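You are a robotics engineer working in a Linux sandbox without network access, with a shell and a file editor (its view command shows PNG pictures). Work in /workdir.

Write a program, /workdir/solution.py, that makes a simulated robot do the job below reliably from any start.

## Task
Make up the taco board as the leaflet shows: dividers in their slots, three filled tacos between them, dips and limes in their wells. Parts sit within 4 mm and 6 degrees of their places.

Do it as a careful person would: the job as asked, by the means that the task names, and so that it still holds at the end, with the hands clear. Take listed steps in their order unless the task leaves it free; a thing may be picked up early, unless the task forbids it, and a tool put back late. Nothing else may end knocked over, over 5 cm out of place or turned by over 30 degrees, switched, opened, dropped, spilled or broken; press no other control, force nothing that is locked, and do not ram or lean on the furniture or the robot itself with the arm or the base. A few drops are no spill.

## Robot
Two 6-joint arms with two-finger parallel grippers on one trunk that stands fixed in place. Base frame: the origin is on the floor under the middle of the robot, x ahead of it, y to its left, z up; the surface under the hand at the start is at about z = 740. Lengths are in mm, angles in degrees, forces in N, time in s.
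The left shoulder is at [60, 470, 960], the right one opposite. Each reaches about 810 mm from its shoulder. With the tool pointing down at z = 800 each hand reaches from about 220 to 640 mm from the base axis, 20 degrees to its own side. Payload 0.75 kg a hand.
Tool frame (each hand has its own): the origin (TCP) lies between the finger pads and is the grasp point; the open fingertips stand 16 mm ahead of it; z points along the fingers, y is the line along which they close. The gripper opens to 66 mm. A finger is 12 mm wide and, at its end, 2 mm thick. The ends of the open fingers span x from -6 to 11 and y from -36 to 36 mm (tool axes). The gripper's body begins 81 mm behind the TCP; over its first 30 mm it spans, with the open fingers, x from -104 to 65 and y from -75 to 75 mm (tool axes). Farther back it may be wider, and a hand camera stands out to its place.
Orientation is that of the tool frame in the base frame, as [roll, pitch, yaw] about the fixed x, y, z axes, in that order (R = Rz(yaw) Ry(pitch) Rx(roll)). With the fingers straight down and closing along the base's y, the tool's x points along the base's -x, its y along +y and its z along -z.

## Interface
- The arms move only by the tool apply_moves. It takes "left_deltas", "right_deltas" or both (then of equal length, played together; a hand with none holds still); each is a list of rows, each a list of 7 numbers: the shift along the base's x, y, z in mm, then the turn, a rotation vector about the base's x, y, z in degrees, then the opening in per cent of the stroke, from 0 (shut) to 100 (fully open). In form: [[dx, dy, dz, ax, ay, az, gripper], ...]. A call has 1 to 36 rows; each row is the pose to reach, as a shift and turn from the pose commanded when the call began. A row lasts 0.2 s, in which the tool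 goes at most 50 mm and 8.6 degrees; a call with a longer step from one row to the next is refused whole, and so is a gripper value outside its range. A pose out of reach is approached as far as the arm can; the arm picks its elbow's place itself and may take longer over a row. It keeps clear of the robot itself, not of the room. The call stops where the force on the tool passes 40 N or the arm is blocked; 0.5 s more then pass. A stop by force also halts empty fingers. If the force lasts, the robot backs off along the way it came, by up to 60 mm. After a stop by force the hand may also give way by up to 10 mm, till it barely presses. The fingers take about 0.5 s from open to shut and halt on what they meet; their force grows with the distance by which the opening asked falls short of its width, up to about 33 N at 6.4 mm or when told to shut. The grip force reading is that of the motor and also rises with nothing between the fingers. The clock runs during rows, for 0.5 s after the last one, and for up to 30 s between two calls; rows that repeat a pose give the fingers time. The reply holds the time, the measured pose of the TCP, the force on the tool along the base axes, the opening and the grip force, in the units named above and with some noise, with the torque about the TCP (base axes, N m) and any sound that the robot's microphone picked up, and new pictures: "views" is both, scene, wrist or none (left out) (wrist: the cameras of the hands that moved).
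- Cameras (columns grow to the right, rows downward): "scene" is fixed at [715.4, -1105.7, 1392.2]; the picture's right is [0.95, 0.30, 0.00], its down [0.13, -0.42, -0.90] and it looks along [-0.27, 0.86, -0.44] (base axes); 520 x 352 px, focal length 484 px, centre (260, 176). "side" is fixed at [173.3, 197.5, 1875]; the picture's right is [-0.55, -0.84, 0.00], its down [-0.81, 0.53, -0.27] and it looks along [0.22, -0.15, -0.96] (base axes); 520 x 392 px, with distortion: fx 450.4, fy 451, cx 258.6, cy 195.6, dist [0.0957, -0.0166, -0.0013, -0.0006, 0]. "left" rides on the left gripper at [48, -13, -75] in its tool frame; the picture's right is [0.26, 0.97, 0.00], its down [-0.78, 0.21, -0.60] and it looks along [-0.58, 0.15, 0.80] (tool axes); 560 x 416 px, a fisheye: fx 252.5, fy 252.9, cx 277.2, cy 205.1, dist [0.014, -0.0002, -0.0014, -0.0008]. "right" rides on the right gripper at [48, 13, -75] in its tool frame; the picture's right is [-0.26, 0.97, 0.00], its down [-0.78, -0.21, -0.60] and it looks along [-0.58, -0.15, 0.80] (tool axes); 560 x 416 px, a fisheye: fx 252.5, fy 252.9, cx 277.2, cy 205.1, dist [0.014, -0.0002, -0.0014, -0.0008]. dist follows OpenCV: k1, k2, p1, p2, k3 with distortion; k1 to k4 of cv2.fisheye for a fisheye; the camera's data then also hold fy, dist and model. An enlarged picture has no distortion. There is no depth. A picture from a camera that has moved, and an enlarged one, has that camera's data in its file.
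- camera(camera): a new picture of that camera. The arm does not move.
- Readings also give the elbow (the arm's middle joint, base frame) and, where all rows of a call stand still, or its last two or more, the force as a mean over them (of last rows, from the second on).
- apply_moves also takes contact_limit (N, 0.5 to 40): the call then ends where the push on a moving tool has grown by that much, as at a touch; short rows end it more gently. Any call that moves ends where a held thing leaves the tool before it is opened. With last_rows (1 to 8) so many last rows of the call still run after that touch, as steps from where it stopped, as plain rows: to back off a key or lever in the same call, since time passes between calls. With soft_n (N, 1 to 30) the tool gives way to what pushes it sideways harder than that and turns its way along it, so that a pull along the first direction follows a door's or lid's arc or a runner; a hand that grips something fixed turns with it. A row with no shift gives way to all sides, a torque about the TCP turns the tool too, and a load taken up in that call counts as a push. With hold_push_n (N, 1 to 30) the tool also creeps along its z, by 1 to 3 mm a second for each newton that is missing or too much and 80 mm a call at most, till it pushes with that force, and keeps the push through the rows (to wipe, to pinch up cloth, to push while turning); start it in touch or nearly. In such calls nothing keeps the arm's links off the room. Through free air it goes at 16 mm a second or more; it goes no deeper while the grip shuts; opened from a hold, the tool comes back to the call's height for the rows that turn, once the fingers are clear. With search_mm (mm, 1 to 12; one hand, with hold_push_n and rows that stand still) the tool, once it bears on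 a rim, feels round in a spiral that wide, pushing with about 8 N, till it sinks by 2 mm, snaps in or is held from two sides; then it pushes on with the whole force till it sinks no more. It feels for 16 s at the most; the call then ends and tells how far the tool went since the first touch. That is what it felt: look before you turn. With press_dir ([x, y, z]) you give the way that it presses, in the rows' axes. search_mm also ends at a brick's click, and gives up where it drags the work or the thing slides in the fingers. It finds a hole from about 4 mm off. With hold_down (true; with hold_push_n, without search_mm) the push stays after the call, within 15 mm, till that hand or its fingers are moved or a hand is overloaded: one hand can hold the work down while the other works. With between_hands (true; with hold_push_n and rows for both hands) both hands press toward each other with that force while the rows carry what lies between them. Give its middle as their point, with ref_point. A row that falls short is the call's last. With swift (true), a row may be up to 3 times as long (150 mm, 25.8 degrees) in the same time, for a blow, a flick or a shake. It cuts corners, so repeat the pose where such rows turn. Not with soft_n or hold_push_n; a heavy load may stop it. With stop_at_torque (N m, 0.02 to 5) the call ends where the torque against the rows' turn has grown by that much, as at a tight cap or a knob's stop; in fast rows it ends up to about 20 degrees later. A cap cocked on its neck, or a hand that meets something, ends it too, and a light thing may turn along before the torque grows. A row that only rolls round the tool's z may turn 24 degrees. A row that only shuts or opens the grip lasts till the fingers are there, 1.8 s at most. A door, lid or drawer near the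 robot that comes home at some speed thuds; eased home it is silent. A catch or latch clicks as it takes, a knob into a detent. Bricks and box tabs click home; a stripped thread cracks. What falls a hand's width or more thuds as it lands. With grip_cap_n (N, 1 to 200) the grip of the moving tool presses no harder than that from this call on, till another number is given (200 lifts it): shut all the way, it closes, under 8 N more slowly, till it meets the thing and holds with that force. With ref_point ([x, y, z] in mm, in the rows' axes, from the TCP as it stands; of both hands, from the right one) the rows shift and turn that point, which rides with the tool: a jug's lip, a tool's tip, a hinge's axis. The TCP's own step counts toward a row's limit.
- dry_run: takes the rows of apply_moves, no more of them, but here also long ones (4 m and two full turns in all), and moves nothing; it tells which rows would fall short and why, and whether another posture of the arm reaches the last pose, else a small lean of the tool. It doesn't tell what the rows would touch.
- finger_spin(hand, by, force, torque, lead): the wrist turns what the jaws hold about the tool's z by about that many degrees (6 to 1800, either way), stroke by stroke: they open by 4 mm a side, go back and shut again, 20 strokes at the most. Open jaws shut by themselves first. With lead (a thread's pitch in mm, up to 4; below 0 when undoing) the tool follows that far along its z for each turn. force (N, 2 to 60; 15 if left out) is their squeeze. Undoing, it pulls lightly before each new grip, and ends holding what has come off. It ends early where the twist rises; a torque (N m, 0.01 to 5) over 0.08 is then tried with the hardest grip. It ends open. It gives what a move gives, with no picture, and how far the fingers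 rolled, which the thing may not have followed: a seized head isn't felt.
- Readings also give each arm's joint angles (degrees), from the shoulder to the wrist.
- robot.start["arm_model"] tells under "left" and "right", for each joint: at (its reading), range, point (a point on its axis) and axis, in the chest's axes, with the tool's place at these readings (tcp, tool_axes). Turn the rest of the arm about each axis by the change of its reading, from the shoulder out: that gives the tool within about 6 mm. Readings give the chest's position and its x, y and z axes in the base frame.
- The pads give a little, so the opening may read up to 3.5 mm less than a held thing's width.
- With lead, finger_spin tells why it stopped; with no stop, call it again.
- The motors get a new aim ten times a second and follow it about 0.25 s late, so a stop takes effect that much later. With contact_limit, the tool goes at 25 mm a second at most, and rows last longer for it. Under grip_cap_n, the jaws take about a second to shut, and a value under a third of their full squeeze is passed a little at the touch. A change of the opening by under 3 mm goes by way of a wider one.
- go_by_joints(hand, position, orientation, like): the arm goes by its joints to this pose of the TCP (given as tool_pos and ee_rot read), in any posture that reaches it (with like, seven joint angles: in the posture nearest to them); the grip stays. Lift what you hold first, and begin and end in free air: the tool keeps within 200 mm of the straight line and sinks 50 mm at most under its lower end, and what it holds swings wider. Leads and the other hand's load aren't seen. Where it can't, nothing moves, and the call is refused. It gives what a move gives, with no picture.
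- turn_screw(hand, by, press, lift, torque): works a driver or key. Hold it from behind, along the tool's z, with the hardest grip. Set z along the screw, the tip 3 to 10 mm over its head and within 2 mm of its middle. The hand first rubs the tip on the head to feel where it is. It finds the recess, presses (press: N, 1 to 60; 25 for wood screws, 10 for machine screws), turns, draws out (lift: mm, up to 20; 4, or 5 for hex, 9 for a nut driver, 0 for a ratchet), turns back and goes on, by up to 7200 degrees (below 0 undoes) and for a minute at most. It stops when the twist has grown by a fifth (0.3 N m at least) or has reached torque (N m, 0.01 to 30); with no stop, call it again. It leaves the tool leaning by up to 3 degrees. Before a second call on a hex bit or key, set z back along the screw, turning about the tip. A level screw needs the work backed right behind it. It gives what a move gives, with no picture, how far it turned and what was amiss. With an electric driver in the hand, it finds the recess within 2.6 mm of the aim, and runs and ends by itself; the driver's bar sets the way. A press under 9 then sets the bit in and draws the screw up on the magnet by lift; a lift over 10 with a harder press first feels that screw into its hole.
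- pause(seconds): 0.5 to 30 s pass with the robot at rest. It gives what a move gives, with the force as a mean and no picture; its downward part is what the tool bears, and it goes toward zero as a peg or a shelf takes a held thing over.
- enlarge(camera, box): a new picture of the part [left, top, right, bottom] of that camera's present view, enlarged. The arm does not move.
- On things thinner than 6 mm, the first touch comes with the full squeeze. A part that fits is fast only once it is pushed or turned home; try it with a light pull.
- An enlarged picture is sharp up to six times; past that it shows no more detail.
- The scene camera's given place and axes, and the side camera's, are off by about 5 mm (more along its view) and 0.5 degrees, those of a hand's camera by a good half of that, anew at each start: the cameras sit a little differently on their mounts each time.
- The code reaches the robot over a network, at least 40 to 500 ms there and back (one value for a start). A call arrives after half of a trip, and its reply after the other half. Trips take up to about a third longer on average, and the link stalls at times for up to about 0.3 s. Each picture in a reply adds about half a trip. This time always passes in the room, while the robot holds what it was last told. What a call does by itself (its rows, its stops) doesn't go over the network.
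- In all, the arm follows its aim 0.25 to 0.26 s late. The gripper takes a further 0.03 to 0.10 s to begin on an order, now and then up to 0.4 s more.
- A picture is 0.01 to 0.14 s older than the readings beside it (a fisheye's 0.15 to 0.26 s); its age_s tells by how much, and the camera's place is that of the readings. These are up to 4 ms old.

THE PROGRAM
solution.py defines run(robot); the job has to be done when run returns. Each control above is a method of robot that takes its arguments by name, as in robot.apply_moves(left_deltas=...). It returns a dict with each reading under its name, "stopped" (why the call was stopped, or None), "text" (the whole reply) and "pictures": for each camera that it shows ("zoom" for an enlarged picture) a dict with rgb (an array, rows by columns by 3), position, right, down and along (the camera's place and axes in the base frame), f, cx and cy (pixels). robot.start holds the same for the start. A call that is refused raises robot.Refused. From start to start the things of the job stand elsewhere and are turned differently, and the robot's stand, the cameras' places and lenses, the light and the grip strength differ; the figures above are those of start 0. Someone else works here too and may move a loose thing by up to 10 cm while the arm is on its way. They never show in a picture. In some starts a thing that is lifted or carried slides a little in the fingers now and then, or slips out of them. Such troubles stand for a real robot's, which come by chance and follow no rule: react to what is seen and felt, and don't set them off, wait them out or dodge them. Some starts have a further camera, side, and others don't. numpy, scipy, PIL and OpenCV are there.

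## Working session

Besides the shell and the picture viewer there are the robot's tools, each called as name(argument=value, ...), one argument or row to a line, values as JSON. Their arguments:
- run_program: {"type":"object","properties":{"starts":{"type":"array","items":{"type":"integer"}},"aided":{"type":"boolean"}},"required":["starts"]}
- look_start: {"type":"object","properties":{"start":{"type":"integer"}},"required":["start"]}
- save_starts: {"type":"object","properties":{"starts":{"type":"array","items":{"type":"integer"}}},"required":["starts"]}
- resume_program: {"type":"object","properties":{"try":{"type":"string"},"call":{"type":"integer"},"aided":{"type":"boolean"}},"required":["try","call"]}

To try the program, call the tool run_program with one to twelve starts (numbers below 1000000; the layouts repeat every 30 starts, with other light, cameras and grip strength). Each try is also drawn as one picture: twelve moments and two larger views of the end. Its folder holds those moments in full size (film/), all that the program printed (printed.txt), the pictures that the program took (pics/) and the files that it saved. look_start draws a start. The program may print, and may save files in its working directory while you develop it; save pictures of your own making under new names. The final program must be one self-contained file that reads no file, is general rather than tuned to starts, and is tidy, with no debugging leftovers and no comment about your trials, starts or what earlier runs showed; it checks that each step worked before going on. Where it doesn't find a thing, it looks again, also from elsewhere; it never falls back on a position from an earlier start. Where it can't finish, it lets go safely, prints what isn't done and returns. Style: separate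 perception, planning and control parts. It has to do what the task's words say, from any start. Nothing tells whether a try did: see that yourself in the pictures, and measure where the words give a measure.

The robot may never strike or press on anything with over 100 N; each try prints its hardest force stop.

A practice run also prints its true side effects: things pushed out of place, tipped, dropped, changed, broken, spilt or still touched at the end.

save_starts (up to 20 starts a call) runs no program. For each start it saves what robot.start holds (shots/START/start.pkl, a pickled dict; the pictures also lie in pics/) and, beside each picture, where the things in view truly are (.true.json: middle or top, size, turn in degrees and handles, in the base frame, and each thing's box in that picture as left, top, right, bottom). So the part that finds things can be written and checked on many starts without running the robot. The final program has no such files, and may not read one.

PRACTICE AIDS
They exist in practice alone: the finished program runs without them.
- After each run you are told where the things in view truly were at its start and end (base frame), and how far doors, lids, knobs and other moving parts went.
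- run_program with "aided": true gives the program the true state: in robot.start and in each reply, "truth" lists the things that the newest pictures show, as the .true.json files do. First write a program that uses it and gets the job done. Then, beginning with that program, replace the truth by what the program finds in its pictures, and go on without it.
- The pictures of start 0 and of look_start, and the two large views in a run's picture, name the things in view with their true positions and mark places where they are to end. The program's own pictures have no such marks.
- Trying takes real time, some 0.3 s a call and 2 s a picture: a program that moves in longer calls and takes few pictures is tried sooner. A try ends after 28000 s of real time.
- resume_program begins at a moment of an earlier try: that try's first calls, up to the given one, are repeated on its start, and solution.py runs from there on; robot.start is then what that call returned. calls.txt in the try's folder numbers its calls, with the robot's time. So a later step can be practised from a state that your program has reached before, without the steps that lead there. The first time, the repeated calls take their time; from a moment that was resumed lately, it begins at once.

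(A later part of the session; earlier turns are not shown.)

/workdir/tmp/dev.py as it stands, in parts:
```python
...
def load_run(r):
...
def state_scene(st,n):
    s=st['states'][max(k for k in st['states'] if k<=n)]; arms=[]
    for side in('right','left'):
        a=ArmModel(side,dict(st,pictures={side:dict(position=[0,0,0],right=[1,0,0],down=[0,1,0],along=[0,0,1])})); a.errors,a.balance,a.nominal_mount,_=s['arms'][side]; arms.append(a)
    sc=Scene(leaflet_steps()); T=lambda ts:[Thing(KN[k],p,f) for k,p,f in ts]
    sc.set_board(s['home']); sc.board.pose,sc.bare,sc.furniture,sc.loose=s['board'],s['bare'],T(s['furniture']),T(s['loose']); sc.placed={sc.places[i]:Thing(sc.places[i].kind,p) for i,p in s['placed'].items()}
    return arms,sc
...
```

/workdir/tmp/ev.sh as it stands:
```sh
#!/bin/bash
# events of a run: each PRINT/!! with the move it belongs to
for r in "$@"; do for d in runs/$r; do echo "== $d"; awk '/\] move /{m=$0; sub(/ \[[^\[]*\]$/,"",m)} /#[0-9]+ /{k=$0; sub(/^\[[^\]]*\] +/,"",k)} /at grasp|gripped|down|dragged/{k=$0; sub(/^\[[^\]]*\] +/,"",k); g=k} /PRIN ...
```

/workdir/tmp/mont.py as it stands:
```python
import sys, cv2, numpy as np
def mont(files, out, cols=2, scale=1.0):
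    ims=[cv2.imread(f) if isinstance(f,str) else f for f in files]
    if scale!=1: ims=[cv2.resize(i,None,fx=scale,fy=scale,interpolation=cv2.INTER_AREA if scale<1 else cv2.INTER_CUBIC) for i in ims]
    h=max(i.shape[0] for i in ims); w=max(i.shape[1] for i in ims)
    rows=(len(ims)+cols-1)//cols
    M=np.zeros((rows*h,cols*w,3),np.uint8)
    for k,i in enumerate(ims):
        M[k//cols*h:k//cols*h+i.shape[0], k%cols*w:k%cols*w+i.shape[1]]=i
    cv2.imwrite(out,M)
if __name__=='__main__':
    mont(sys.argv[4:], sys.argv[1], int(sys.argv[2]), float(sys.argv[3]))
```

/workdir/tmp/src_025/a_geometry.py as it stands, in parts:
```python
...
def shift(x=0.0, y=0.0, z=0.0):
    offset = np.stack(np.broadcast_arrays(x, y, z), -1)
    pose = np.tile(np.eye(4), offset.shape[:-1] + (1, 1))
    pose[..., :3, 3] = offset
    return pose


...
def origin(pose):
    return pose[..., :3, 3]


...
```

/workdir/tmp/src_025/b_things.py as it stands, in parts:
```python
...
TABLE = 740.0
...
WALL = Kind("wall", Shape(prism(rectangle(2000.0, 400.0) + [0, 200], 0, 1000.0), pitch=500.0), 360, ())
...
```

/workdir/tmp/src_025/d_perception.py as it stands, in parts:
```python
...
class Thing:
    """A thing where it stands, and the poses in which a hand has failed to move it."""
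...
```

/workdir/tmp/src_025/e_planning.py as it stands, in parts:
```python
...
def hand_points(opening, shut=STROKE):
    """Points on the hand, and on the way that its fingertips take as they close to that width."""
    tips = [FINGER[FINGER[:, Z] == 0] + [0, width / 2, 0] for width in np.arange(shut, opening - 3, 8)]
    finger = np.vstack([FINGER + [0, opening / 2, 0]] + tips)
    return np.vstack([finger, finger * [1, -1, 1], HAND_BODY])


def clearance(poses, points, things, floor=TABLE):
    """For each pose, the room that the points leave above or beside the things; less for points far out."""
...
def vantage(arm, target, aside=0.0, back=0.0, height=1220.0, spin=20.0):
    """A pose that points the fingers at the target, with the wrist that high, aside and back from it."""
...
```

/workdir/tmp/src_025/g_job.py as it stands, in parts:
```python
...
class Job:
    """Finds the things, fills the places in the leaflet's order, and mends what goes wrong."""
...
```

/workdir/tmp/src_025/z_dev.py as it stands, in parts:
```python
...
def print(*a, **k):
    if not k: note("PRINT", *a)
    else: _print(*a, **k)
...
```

```bash
cd /workdir; export OMP_NUM_THREADS=1; W=140 N=30 tmp/ev.sh '025_start31[4568]' | grep -v "stands otherwise\|made up\|end;" | grep -B1 "^ \[" | grep -v "^--" | cut -c1-140; cat > tmp/t19.py <<'E'
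from dev import *
for r in ('025_start317','025_start308','025_start311'):
    st,V,S=load_run(r); arms,sc=state_scene(st,100); arm=arms[1]; W=[t for t in sc.furniture if t.kind is WALL]; print(r,[origin(w.pose).round() for w in W])
    for aside in (0,-14,12): print(aside,clearance(np.array([vantage(arm,np.array([x,y,TABLE]),aside,spin=s) for x,y,s in Job.SURVEY['left']]),hand_points(66)*[1,1,1],[Thing(WALL,shift(y=-60)@w.pose) for w in W]).round()+60)
E
python3 tmp/t19.py
```

```text
[285 1000s] move cream dip right carry-final 2.3 66.0 [351.8 -430.7 740. ] [285.4 189.9 753.6] [-60. 0. -30.]
 [302 1068s] a divider is no longer in its place. <#240 locate divider [-0.1 -0.5 0.1 0. -0. 0.2] 0.42 0.1 0.26>
 [302 1068s] no divider is in sight and in reach. <#266 locate cream dip [-0.3 3. 0.2 -0. -0. -0. ] 0.53 0.69 0.7>
 [319 1144s] a divider is no longer in its place. <#294 locate divider [0.2 -0.6 0. 0. -0. 0.5] 0.4 0.11 0.26>
 [319 1144s] no divider is in sight and in reach. <#294 locate divider [0.2 -0.6 0. 0. -0. 0.5] 0.4 0.11 0.26>
 [336 1220s] a divider is no longer in its place. <#322 locate divider [-0.2 -0.7 0. 0. -0. 0.3] 0.37 0.08 0.25>
 [336 1220s] no divider is in sight and in reach. <#322 locate divider [-0.2 -0.7 0. 0. -0. 0.3] 0.37 0.08 0.25>
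[101 385s] move shell left carry-final 1.2 65.0 [567.8 293.9 744. ] [524.9 18.7 764.4] [-0. 0. -30.]
 [104 393s] the shell is not where it was expected. <#58 locate shell [8.5 6.4 -0.2 0. -0. 3.3] 0.15 0.01 0.8>
[182 721s] move meat left drag-final 1.49 0.0 [528. 21.8 767.2] [522.5 23.3 767.2] [-0. 0. -24.]
 [189 741s] a shell is no longer in its place. <#115 locate meat [2.1 0. 0.3 -0. -0. 0.1] 0.51 0.63 1.0>
[219 866s] move cheese left carry-final 1.58 38.0 [314.1 81. 740. ] [500.6 132.3 786.6] [180. 0. 0.]
 [225 888s] !! stopped in row 20 (left hand): the held thing left the tool; the commanded pose is now the measured one <gripped 23.4 [0.4 0.
 [227 894s] the cheese slipped out of the fingers. <gripped 23.4 [0.4 0. -1.3]>
025_start317 [array([  0., 685., 740.])]
0 [84. 84. 84. 44.  2. 84.]
-14 [84. 84. 84. 84. 55. 84.]
12 [ 84.  84.  84. -37. -42.  84.]
025_start308 [array([  0., 680., 740.])]
0 [84. 84. 84. 39. -3. 84.]
-14 [84. 84. 84. 84. 50. 84.]
12 [ 84.  84.  84. -42. -44.  84.]
025_start311 [array([  0., 733., 740.])]
0 [84. 84. 84. 84. 49. 84.]
-14 [84. 84. 84. 84. 84. 84.]
12 [84. 84. 84. 11.  5. 84.]
```

```bash
cd /workdir && wc -l src/* && cat src/f_hand.py
```

```text
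    93 src/a_geometry.py
   177 src/b_things.py
    86 src/c_arm.py
   347 src/d_perception.py
   420 src/d_scene.py
   466 src/e_planning.py
   147 src/f_control.py
   256 src/f_hand.py
   185 src/g_job.py
    68 src/z_dev.py
  2245 total


class Hand:
    """The skills of one arm, guided by its camera."""

    HOPS = [(0, 0), (0, 0), (0, 1), (0, -1), (1.3, 0), (-1.3, 0), (2.5, 0.5), (-2.5, -0.5)]
    ROLL_BACK = 3.0  # a filling dropped from leaning fingers lands nearer to the wrist, by this times the lean's sine

    def __init__(self, robot, arm, scene):
        self.arm, self.drive, self.scene = arm, Drive(robot, arm), scene
        self.view = None
        self.load = self.hold = None

    def go(self, *legs, openings=None, look=False, free=True):
        drive = self.drive
        drive.follow(*legs, openings=openings, look=look, free=free)
        if drive.picture:
            self.view = View(self.arm, drive.joints, drive.opening, drive.picture)
        if self.load:
            kind, self.load.pose = self.load.kind, drive.pose @ inv(self.hold)
            if drive.lost_hold or drive.opening < 0.4 * GRIPS[kind].width:
                self.let_go(drive.opening + RELEASE_GAP)
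                raise Setback(f"the {kind.name} slipped out of the fingers")
        if free and (drive.stopped or norm(origin(drive.pose) - origin(legs[-1][-1])) > 25):
            drive.follow(straight(drive.pose, raised(self.arm, drive.pose, 25.0)))
            raise Setback(f"the {self.arm.side} arm was held up on its way")

    def travel(self, pose, look=True):
        self.go(route(self.arm, self.drive.pose, pose, hand_points(STROKE), self.scene.things(), 45.0),
                openings=[STROKE], look=look)
        return self.view

    def check(self, part):
        """See that a loose part stands where it is thought to; if it doesn't, it counts as lost."""
        if not self.scene.locate(part, self.view):
            self.scene.loose.remove(part)
            raise Setback(f"the {part.kind.name} is not where it was expected")

    def approach(self, move):
        """Bring the fingers just above the part, looking twice on the way; returns the pose to go down to."""
        part, drive, planned = move.part, self.drive, move.part.pose

        def room():
            return hand_room(self.arm, (part.pose @ move.grasp)[None], hand_points(move.opening), self.scene.things(part))[0]

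        def sighted():
            self.check(part)
            if abs(step_between(planned, part.pose)).max() > 6 or room() < needed:
                raise Shifted(f"the {part.kind.name} stands otherwise than expected")
            return part.pose @ move.grasp

        needed = min(room() - 2, 1.0)
        self.scene.track_trays(part, self.travel(hover(planned @ move.grasp)))
        rise = shift(z=part.kind.shape.size[Z] - origin(move.grasp)[Z] + 9 + 30 * abs(move.grasp[Z, Y]))
        aim = sighted()
        drive.set_fingers(move.opening, 10.0)
        self.go(straight(drive.pose, rise @ aim), look=move.manner != "drag")
        if move.manner != "drag":
            aim = sighted()
        drive.settle(rise @ aim, 1.5)
        return aim

    def pick(self, move):
        part, drive, grip = move.part, self.drive, GRIPS[move.part.kind]
        aim, askew = self.approach(move), not np.allclose(move.grasp, move.hold)
        self.go(straight(drive.pose, shift(z=-1.5 * (part.kind in FILLINGS)) @ aim), free=False)
        note("  at grasp", origin(drive.pose) - origin(aim), step_between(aim, drive.pose)[3:])  #DEV
        if origin(drive.pose)[Z] < origin(aim)[Z] + 4.5:
            drive.set_fingers(0.0, grip.force)
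            if askew and drive.opening > grip.width + 2.5:
                drive.set_fingers(drive.opening + 5)
                drive.set_fingers(0.0, grip.force)
            short = origin(inv(aim) @ drive.pose)
            note("  gripped", drive.opening, short)  #DEV
            if part.kind in FILLINGS and tilt(part.pose) < 50 and abs(drive.opening - part.kind.shape.size[Z]) < 2.5:
                part.pose = on_its_side(part.kind, part.pose)
            elif grip.width - 7 < drive.opening < (move.opening if askew else grip.width + 4):
                self.scene.loose.remove(part)
                self.load, self.hold = part, move.hold @ shift(short[X], 0, short[Z])
                drive.expect_load(0.4)
                return
        self.let_go(move.opening)
        self.check(part)
        raise Setback(f"the fingers missed the {part.kind.name}")

    def slide(self, aim, motion, push, play):
        """Press down at the aim and slide; as the soft arm trails, each pull aims a little farther than the last."""
        drive = self.drive
        self.go(straight(drive.pose, aim), free=False)
        note("  touch", origin(drive.pose) - origin(aim), "way", origin(motion @ drive.pose) - origin(drive.pose), heading(motion))  #DEV
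        drive.expect_load(-push)
        self.go(straight(drive.pose, at_height(drive.pose, min(origin(drive.pose)[Z], origin(aim)[Z] + 2) - 0.5)), free=False)
        end, lead = motion @ drive.pose, 0.0
        along = unit((origin(end) - origin(drive.pose))[:2])
        for _ in range(6):
            self.go(straight(drive.pose, at_height(shift(*lead * along) @ end, origin(drive.pose)[Z]), 6.0), free=False)
            short = (origin(end) - origin(drive.pose))[:2] @ along
            note("  dragged", origin(drive.pose) - origin(end), origin(drive.pose)[Z] - origin(aim)[Z])  #DEV
            if drive.stopped or short < play:
                return
            lead += 0.5 * short

    def drag(self, move):
        """Slide a part that is hard to grasp to a better spot, or tip it over."""
        part, aim = move.part, self.approach(move)
        motion = shift(*(Thing(part.kind, move.goal).middle - part.middle)[:2])
        self.slide(aim, motion, 2.0 if part.kind.shape is SLICE else 3.5, 5.0)
        part.pose = move.goal
        self.let_go(move.opening)

    def nudge(self, move, place):
        """Slide a filling to its place within the shell."""
        part, scene = move.part, self.scene
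        aim = self.approach(move)
        scene.track_place(place, self.view)
        scene.track_layers(place, self.view)
        motion = nudge_goal(part, place, scene)[0] @ inv(part.pose)
        self.slide(aim, motion, 2.0, 0.6)
        way = origin(motion @ part.pose) - origin(part.pose)
        for layer in scene.layers(place).values():
            layer.pose = shift(*GOES_ALONG[layer.kind] * way) @ layer.pose
        part.pose = motion @ part.pose
        self.let_go(move.opening)

    def shove(self, move, place):
        """Lift a shell just off the board, with all that is in it, and set it down at the goal."""
        part, drive, scene = move.part, self.drive, self.scene
        on_board = inv(scene.board.pose) @ move.goal
        contents = [(layer, inv(part.pose) @ layer.pose) for layer in scene.contents(part)]
        self.pick(move)
        scene.track_board(self.view, [part])
        goal = scene.board.pose @ on_board
        aim = shift(z=2.0) @ goal @ self.hold
        self.go(straight(drive.pose, aim, 6.0), free=False)
        drive.settle(aim, 0.7)
        self.release(goal, 8.0)
        self.check(part)
        for layer, within in contents:
            layer.pose = part.pose @ within

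    def carry(self, goal):
        """Bring the load to a little above the goal, and see how it lies in the fingers."""
        drive, things = self.drive, self.scene.things()
        points = np.vstack([hand_points(drive.opening), apply(inv(self.hold), self.load.kind.shape.points[::3])])
        overs = shift(z=np.arange(12, 90, 3)) @ goal @ self.hold
        over = overs[np.argmax(np.minimum(clearance(overs, points, things), 13))]
        lifted = shift(z=26) @ drive.pose
        self.go(straight(drive.pose, lifted), route(self.arm, lifted, over, points, things, 38.0), look=True)
        note("  carried", origin(drive.pose) - origin(over), drive.opening)  #DEV

    def check_hold(self):
        seen = self.scene.locate_held(self.load, self.view)
        self.hold = inv(self.load.pose) @ self.view.hand
        return seen

    def take_aim(self, place, spin):
        """From the latest view, the hand's pose at which to let go of the load at its place."""
        scene, kind = self.scene, self.load.kind
        if not self.check_hold():
            raise Setback(f"the {kind.name} has slid in the fingers")
        if not scene.track_place(place, self.view, [self.load]):
            raise BoardAstray("the board is not where it was")
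        aim = scene.goal(place) @ spin @ self.hold
        if kind in FILLINGS:
            aim = shift(*-self.ROLL_BACK * aim[:2, Z]) @ aim
        rise = release_rise(kind, aim[None], scene.things())[0]
        if np.isinf(rise) or self.arm.slack(shift(z=rise) @ aim) < -1.5:
            raise Setback(f"the {kind.name} can't be placed as it is held")
        return shift(z=rise if place.sunk else max(rise, 2.0)) @ aim

    def sink(self, aim):
        """Push the load down into its hole; if it stays up on the rim, rub it round a little."""
        drive, low = self.drive, shift(z=-2.0) @ aim
        self.go(straight(drive.pose, low), free=False)
        note("  down", origin(drive.pose) - origin(aim), step_between(aim, drive.pose)[3:])  #DEV
        if origin(drive.pose)[Z] > origin(aim)[Z] + 2.5:
            loop = circle(2.0, 8) * ([7.0, 3.0] if self.load.kind is DIVIDER else 6.0)
            x, y = self.scene.board.pose[:2, :2] @ np.vstack([loop / 2, loop, [[0, 0]]]).T
            self.go(shift(x, y) @ low, free=False)
            note("  rubbed", origin(drive.pose) - origin(aim), step_between(aim, drive.pose)[3:])  #DEV

    def lower(self, place, spin):
        """Bring the load down to its place; if it stands on its hole's rim, lift it and try again."""
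        drive, gap = self.drive, shift(z=WELL_DEPTH + 4.5 if place.sunk else 0.0)
        aim = self.take_aim(place, spin)
        for hop in self.HOPS:
            near = shift(z=2.0 * (place.kind is SHELL)) @ gap @ aim
            high = shift(z=max(origin(drive.pose)[Z] - origin(near)[Z] - 5, 0)) @ near
            self.go(straight(drive.pose, high), straight(high, near), look=True)
            aim = shift(*self.scene.board.pose[:2, :2] @ hop) @ self.take_aim(place, spin)
            drive.settle(gap @ aim, 0.8)
            note("  above", origin(drive.pose) - origin(gap @ aim), step_between(aim, drive.pose)[3:], "drop", origin(aim @ inv(self.hold))[Z] - origin(self.scene.goal(place))[Z])  #DEV
            if place.sunk:
                self.sink(aim)
            if origin(drive.pose)[Z] < origin(aim)[Z] + (3.0 if place.sunk else 5.0):
                return
        raise Setback(f"the {self.load.kind.name} does not go down into its place")

    def put_in(self, place, spin):
        self.carry(self.scene.goal(place) @ spin)
        self.lower(place, spin)
        self.release(self.scene.goal(place) @ spin, RELEASE_GAP if place.kind in FILLINGS else 8.0)

    def set_down(self, goal):
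        """Stand the load on a free spot."""
        self.carry(goal)
        self.check_hold()
        self.go(straight(self.drive.pose, shift(*origin(goal) - origin(self.load.pose)) @ self.drive.pose), free=False)
        self.release(level(self.load.pose, origin(goal)[Z]), 10.0)

    def release(self, pose, gap):
        part, self.load.pose = self.load, pose
        self.scene.loose.append(part)
        self.let_go(max(self.drive.opening, GRIPS[part.kind].width) + gap)

    def let_go(self, opening):
        """Open the fingers that far, draw them out upward, and look."""
        drive, self.load = self.drive, None
        before = drive.pose  #DEV
        if opening != drive.grip:
            drive.set_fingers(opening)
        note("  opened", drive.opening, origin(drive.pose) - origin(before))  #DEV
        drive.expect_load(0.0)
        up, end = shift(z=26) @ drive.pose, hover(drive.pose)
        self.go(straight(drive.pose, up), straight(up, end, 20.0), end[None], openings=[opening, opening, STROKE], look=True)

    def unload(self, goal):
        """Stand down whatever the fingers still hold, come what may."""
        for _ in range(3):
            if self.load:
                with suppress(Setback):
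                    self.set_down(goal)
        if self.load:
            self.release(grounded(self.load.pose, self.scene.things()), 10.0)

    def perform(self, move, place):
        """Carry out a move and see where the part has ended; the fingers are empty afterward in any case."""
        part, scene, source = move.part, self.scene, move.part.pose
        try:
            if move.manner == "drag":
                self.nudge(move, place) if move.final else self.drag(move)
            elif move.manner == "shove":
                self.shove(move, place)
            else:
                spin = inv(scene.goal(place)) @ move.goal
                self.pick(move)
                self.put_in(place, spin) if move.final else self.set_down(move.goal)
        finally:
            self.unload(source)
        if move.final:
            scene.track_place(place, self.view)
            if place.sunk:
                scene.check_seat(part, self.view)
        self.check(part)
        if move.final:
            scene.track_layers(place, self.view)
```

```bash
cd /workdir && cat src/g_job.py src/b_things.py
```

```text
# =============================================================================
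# The job
# =============================================================================

class Job:
    """Finds the things, fills the places in the leaflet's order, and mends what goes wrong."""

    MOVES_PER_PLACE, SURVEYS_PER_PLACE, REWORKS_PER_PLACE = 16, 3, 3
    CLOSE_VIEWS = [(0, 60, 1220, 30), (22, 130, 1120, 110), (0, 230, 1090, 20), (-12, 130, 1120, -70), (0, 0, 1120, -110)]
    LOOKS_OVER = [(-10, 70, 1180, -30), (0, 20, 1180, 25), (10, 90, 1200, 90)]
    SURVEY = {"left": [(290, 60, 30), (620, 130, 25), (520, 330, 15), (540, 560, -10), (330, 600, -20), (310, 330, 20)],
              "right": [(290, -80, 30), (500, -150, 25), (720, -230, 15), (520, -400, 5), (320, -400, 10)]}

    def __init__(self, robot):
        self.scene = Scene(leaflet_steps())
        self.arms = [ArmModel(side, robot.start) for side in ("right", "left")]
        self.planner = Planner(self.arms, self.scene)
        self.hands = {arm: Hand(robot, arm, self.scene) for arm in self.arms}
        self.abroad = list(self.arms)
        self.reworks, self.shifted = Counter(), None
        self.survey_angles = itertools.cycle((0, -14, 12))

    def park(self, but=None):
        for arm in list(self.abroad):
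            if arm is not but:
                self.hands[arm].travel(shift(330, 470 * arm.sign, 960), look=False)
                self.abroad.remove(arm)

    def use(self, arm):
        """This arm's hand, with the other arm out of its way."""
        self.park(but=arm)
        self.abroad = [arm]
        return self.hands[arm]

    def survey(self):
        aside = next(self.survey_angles)
        return [self.use(arm).travel(vantage(arm, np.array([x, y, TABLE]), aside, spin=spin))
                for arm in self.arms for x, y, spin in self.SURVEY[arm.side]]

    def nearest_arm(self, point):
        return min(self.arms, key=lambda arm: norm(point - arm.shoulder) - 100 * (arm in self.abroad))

    def look_over(self, point):
        arm = self.nearest_arm(point)
        return [self.use(arm).travel(vantage(arm, point, *how)) for how in self.LOOKS_OVER]

    def get_bearings(self):
        """Calibrate the arms on the board and find the things; False if the board can't be made out."""
        for _ in range(3):
            views = self.survey()
            for guess in likely_poses(BOARD, views, 1):
                close = [self.use(arm).travel(vantage(arm, origin(guess) + [0, 0, BOARD_TOP], *how))
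                         for arm in self.arms[::-1] for how in self.CLOSE_VIEWS]
                board = calibrate(self.arms, close)
                if board is not None:
                    note("calibrated", origin(board), heading(board))  #DEV
                    for view in views + close:
                        view.refresh()
                    self.scene.set_board(board)
                    self.scene.take_stock(views + close)
                    if self.scene.unaccounted():
                        self.scene.recover(self.survey(), 0.55, fallen=True)
                    return True
        return False

    def seek(self, point):
        """Look for a lost part over where it was last, then all over the table."""
        self.scene.recover(self.look_over(np.append(point[:2], TABLE)), 0.7, fallen=True)
        if self.scene.unaccounted():
            self.take_stock()

    def take_stock(self):
        views = self.survey()
        self.scene.take_stock(views)
        self.scene.recover(views, 0.7, fallen=True)

    def advance(self, move, place):
        """Make one move toward filling a place; after a setback, find out how things stand."""
        hand, part, start, scene = self.use(move.arm), move.part, move.part.pose, self.scene
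        elusive, self.shifted = self.shifted is part, None
        note_move(move)  #DEV
        try:
            hand.perform(move, place)
        except Setback as setback:
            print(f"Looking again: {setback}.")
            if isinstance(setback, BoardAstray):
                scene.find_board(self.look_over(scene.board.middle))
            if not isinstance(setback, Shifted):
                part.failures.append(start @ move.grasp)
            elif elusive:
                scene.loose.remove(part)
            else:
                self.shifted = part
            if part not in scene.loose:
                way = origin(part.pose) - origin(start)
                self.seek(origin(part.pose) - unit(way) * min(norm(way) / 2, 60))

    def fill(self, place):
        """Work on a place till a part sits in it, or its shell has to be set right first.

        Each near miss widens the play a little, toward what the task allows.
        """
        scene, surveys = self.scene, 0
        play = 3.3 if place.sunk else 2.4 if place.kind in FILLINGS else 3.0 if scene.layers(place) else 2.2
        for _ in range(self.MOVES_PER_PLACE):
            save_state(self)  #DEV
            move = self.planner.next_move(place)
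            try:
                if move:
                    self.advance(move, place)
                elif surveys < self.SURVEYS_PER_PLACE:
                    print(f"Looking again: no {place.kind.name} is in sight and in reach.")
                    surveys, play = surveys + 1, LAST_PLAY
                    self.take_stock()
                else:
                    return
            except Setback as setback:
                print(f"Starting over: {setback}.")
            if not scene.shell_sits(place, 5.0) and self.may_rework(scene.shell_at(place)):
                return
            for part in scene.loose:
                if part.kind is place.kind and norm(scene.error(part, place)[:2]) < 15: note("  RESULT", part.kind.name, scene.error(part, place), *[scene.error(layer, own) for own, layer in scene.layers(place).items()])  #DEV
                if scene.sits(part, place, play) and (play == LAST_PLAY or scene.layers_sit(place, max(play, 3.1))):
                    scene.accept(part, place)
                    return
                if scene.sits(part, place, 20):
                    play = min(play + 0.3, LAST_PLAY)

    def may_rework(self, place):
        return self.reworks[place] < self.REWORKS_PER_PLACE

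    def rework(self, place):
        print(f"Looking again: a {place.kind.name} is no longer in its place.")
        self.reworks[place] += 1
        self.scene.reopen(place)

    def make_up(self):
        """Fill the open places step by step; False if a step can't be completed."""
        scene, failed = self.scene, []
        while due := scene.due():
            place = next((place for place in due if place not in failed), None)
            if place is None:
                return False
            self.fill(place)
            if not scene.shell_sits(place, 3.1) and self.may_rework(scene.shell_at(place)):
                self.rework(scene.shell_at(place))
            elif place not in scene.placed:
                failed.append(place)
        return True

    def review(self):
        """Look over the board, and closely at any part that seems amiss; False if one is."""
        scene = self.scene
        views = self.look_over(scene.board.middle)
        for place, part in list(scene.placed.items()):
            if part.kind in (MEAT, CHEESE):
                continue
            if not any(scene.confirm(place, view) for view in best_views(views, part.kind, part.pose, scene.things(part), 2)):
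                arm = self.nearest_arm(part.middle)
                close = self.use(arm).travel(vantage(arm, part.middle, 0, 20, 1110))
                if not scene.confirm(place, close) and self.may_rework(place):
                    self.rework(place)
            note("  REVIEW", part.kind.name, scene.error(part, place))  #DEV
        return len(scene.placed) == len(scene.places)

    def run(self):
        try:
            if self.get_bearings():
                while self.make_up() and not self.review():
                    pass
        except (Setback, ArithmeticError, LookupError, ValueError, StopIteration) as trouble:
            print(f"Giving up: {trouble}.")
            import traceback; note(traceback.format_exc())  #DEV
        with suppress(Setback):
            self.park()
        scene = self.scene
        undone = [place.kind.name for place in scene.places
                  if place not in scene.placed or not scene.sits(scene.placed[place], place, TOLERANCE)]
        print("Not in place: " + ", ".join(undone) + "." if undone else "The taco board is made up.")


def run(robot):
    Job(robot).run()
# =============================================================================
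# Models of the things
# =============================================================================

TABLE = 740.0
TRAY_FLOOR = 4.0
BOARD_TOP = 24.0
WELL_DEPTH = 10.0
TOLERANCE, LAST_PLAY = 4.0, 3.6


def rectangle(length, width):
    return np.array([[-1, -1], [1, -1], [1, 1], [-1, 1]]) * [length / 2, width / 2]


def circle(diameter, sides=32):
    angles = np.arange(sides) * 2 * np.pi / sides
    return np.column_stack([np.cos(angles), np.sin(angles)]) * diameter / 2


def segment(chord, rise):
    """A slice's outline about the middle of its bounding box, the round side toward -y."""
    radius = (chord ** 2 / 4 + rise ** 2) / (2 * rise)
    angles = np.linspace(-1, 1, 15) * np.arcsin(chord / 2 / radius)
    return np.column_stack([radius * np.sin(angles), radius * (1 - np.cos(angles)) - rise / 2])


def prism(outline, *heights):
    return np.vstack([np.column_stack([outline, np.full(len(outline), z)]) for z in heights])


def hull_planes(corners):
    return np.unique(ConvexHull(corners).equations.round(5), axis=0)


class Shape:
    """A rigid form of convex pieces that stands on z = 0, with samples along its edges.

    Planes bound each piece; covers bound it with all the room beneath it.
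    Each sample has a point, a direction and the normals of the two faces that meet
    there.  Holes are outlines in the top face, of which only the rims are sampled.
    """

    def __init__(self, *pieces, holes=(), pitch=2.5, edge_radius=0.0):
        self.edge_radius = edge_radius
        self.corners = np.vstack(pieces)
        self.planes = [hull_planes(corners) for corners in pieces]
        self.covers = [hull_planes(np.vstack([corners, corners * [1, 1, 0] - [0, 0, 500]])) for corners in pieces]
        self.size = np.ptp(self.corners, axis=0)
        self.radius = norm(self.corners[:, :2], axis=1).max()
        self.footprint = self.corners[ConvexHull(self.corners[:, :2]).vertices, :2]
        edges = [edge + (False,) for corners in pieces for edge in self._creases(corners)]
        for hole in holes:
            rim, up = prism(hole, self.size[Z]), np.eye(3)[Z]
            edges += [(a, b, up, unit(np.cross(up, b - a)), True) for a, b in zip(rim, np.roll(rim, -1, 0))]
        samples = []
        for a, b, first, second, is_rim in edges:
            count = max(1, round(norm(b - a) / pitch))
            samples += [(a + (b - a) * (i + 0.5) / count, unit(b - a), (first, second), is_rim) for i in range(count)]
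        self.points, self.directions, self.normals, self.rims = map(np.array, zip(*samples))
        self.sharp = (self.normals[:, 0] * self.normals[:, 1]).sum(1) < 0.6

    @staticmethod
    def _creases(corners):
        hull = ConvexHull(corners)
        for face, neighbours in enumerate(hull.neighbors):
            for opposite, other in enumerate(neighbours):
                first, second = hull.equations[[face, other], :3]
                if face < other and first @ second < 0.9999:
                    yield (*corners[np.delete(hull.simplices[face], opposite)], first, second)


def shell_shape(length=128.0, foot=36.2, mouth=51.5, height=63.0, wall=2.1):
    """An oval sheet, folded into a flat floor and two leaning sides."""
    half_sheet = height + foot / 2
    fold = np.arcsin(foot / 2 / half_sheet)
    angles = np.linspace(fold, np.pi - fold, 17)
    x, z = length / 2 * np.cos(angles), half_sheet * np.sin(angles) - foot / 2
    y = (foot + (mouth - foot) * z / height) / 2
    side = np.vstack([np.column_stack([x, y - inset, z]) for inset in (0, wall)])
    angles = np.linspace(-fold, fold, 5)
    end = np.column_stack([length / 2 * np.cos(angles), half_sheet * np.sin(angles)])
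    return Shape(side, side * [1, -1, 1], prism(np.vstack([end, -end]), 0, wall))


def lime_shape(diameter=47.0, height=30.0, foot=22.0, peel=1.4):
    """A half lime with its cut face up; the pale face counts as a hole turned inside out."""
    angles, face = np.linspace(0, np.arccos(foot / diameter), 5), diameter - 2 * peel
    rings = [prism(circle(diameter * np.cos(a), 24), (height - peel) * (1 - np.sin(a) / np.sin(angles[-1]))) for a in angles]
    return Shape(np.vstack(rings + [prism(circle(face, 24), height)]), holes=[circle(face)[::-1]])


def tray_shape(length=350.0, width=280.0, height=14.0, rim=7.0):
    ends = [rectangle(rim, width) + [side * (length - rim) / 2, 0] for side in (1, -1)]
    sides = [rectangle(length, rim) + [0, side * (width - rim) / 2] for side in (1, -1)]
    return Shape(*[prism(outline, 0, height) for outline in ends + sides],
                 prism(rectangle(length, width), 0, TRAY_FLOOR), pitch=12.0)


@dataclass(eq=False)
class Kind:
    """A sort of thing: its form, its colours, and the turn after which it looks the same (0: round)."""

    name: str
    shape: Shape
    period: float
    colours: tuple
    face: tuple = ()

    @property
    def flips(self):
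        """The half turns that make a difference."""
        return (0, 180) if self.period == 360 else (0,)


CUP = Shape(prism(circle(54.0), 0, 34.0))
SLICE = Shape(prism(segment(59.4, 25.5), 0, 12.2))

DIVIDER = Kind("divider", Shape(prism(rectangle(70.0, 18.0), 0, 44.0), edge_radius=1.2), 180, ("beech",),
               face=("beech", "bright wood"))
SHELL = Kind("shell", shell_shape(), 180, ("maize",))
MEAT = Kind("meat", Shape(prism(rectangle(97.0, 23.2), 0, 18.8), edge_radius=2.4), 180, ("meat",))
CHEESE = Kind("cheese", Shape(prism(rectangle(84.0, 24.0), 0, 12.0), edge_radius=0.4), 180, ("cheese",))
TOMATO = Kind("tomato slice", SLICE, 360, ("red",))
AVOCADO = Kind("avocado slice", SLICE, 360, ("green",))
LIME = Kind("lime", lime_shape(), 0, ("green",))
CREAM = Kind("cream dip", CUP, 0, ("white",))
SALSA = Kind("salsa dip", CUP, 0, ("white", "red"), face=("red",))
FILLINGS = (MEAT, CHEESE, TOMATO, AVOCADO)

SLOTS = [(33.0, y) for y in (136.0, 68.0, 0.0, -68.0)]
LIME_WELLS = [(-74.0, 102.0), (-74.0, -34.0)]
DIP_WELLS = [(60.0, -120.0), (-58.0, -120.0)]
HOLES = ([rectangle(71.6, 19.6) + at for at in SLOTS] + [circle(43.6) + at for at in LIME_WELLS]
         + [circle(55.6) + at for at in DIP_WELLS])

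BOARD = Kind("board", Shape(prism(rectangle(220.0, 320.0), 0, BOARD_TOP), holes=HOLES, pitch=4.0), 360, ("walnut",))
TRAY = Kind("tray", tray_shape(), 180, ("grey",))
TRAY_RIM = replace(TRAY, shape=Shape(prism(rectangle(*TRAY.shape.size[:2]), 12.0, 16.0), pitch=5.0))
SHEET = np.column_stack([rectangle(150.0, 421.0), [3.0, 266.0, 266.0, 3.0]])
LEAFLET = Kind("leaflet", Shape(np.vstack([SHEET, SHEET * [1, 1, 0]]), pitch=20.0), 360, ("white",))
BIN_RIM = prism(rectangle(286.0, 185.0), 71.0)
BINS = Kind("row of bins", Shape(prism(rectangle(590.0, 190.0) + [150, 0], 0, 74.0),
                                 prism(rectangle(220.0, 150.0), 0, 130.0), pitch=50.0), 360, ("plastic",))
WALL = Kind("wall", Shape(prism(rectangle(2000.0, 400.0) + [0, 200], 0, 1000.0), pitch=500.0), 360, ())
BEAM = Kind("robot's beam", Shape(prism(rectangle(350.0, 1300.0), 0, 92.0), pitch=500.0), 360, ())
ARM_FOOT = Kind("arm's foot", Shape(prism(circle(210.0, 12), 0, 175.0), prism(circle(170.0, 12), 0, 300.0), pitch=500.0),
                0, ())

FLOORS = {TRAY: TRAY_FLOOR, BOARD: BOARD_TOP}


@dataclass(eq=False)
class Place:
    """Where a part belongs, in the board's frame."""

    kind: Kind
    pose: np.ndarray

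    @property
    def sunk(self):
        return origin(self.pose)[Z] < BOARD_TOP


def leaflet_steps():
    """The leaflet's steps in their order; the places within a step may be filled in any order."""
    tacos = [(33.0, y) for y in (102.0, 34.0, -34.0)]

    def step(kinds, spots, height):
        return [Place(kind, shift(*spot, BOARD_TOP + height)) for kind, spot in zip(kinds, spots)]

    return [step([DIVIDER] * 4, SLOTS, -WELL_DEPTH),
            step([SHELL] * 3, tacos, 0.0),
            step([MEAT] * 3, tacos, 2.9),
            step([CHEESE] * 3, tacos, 22.7),
            step([TOMATO, AVOCADO, TOMATO], tacos, 34.7),
            step([LIME, LIME, SALSA, CREAM], LIME_WELLS + DIP_WELLS, -WELL_DEPTH)]
```

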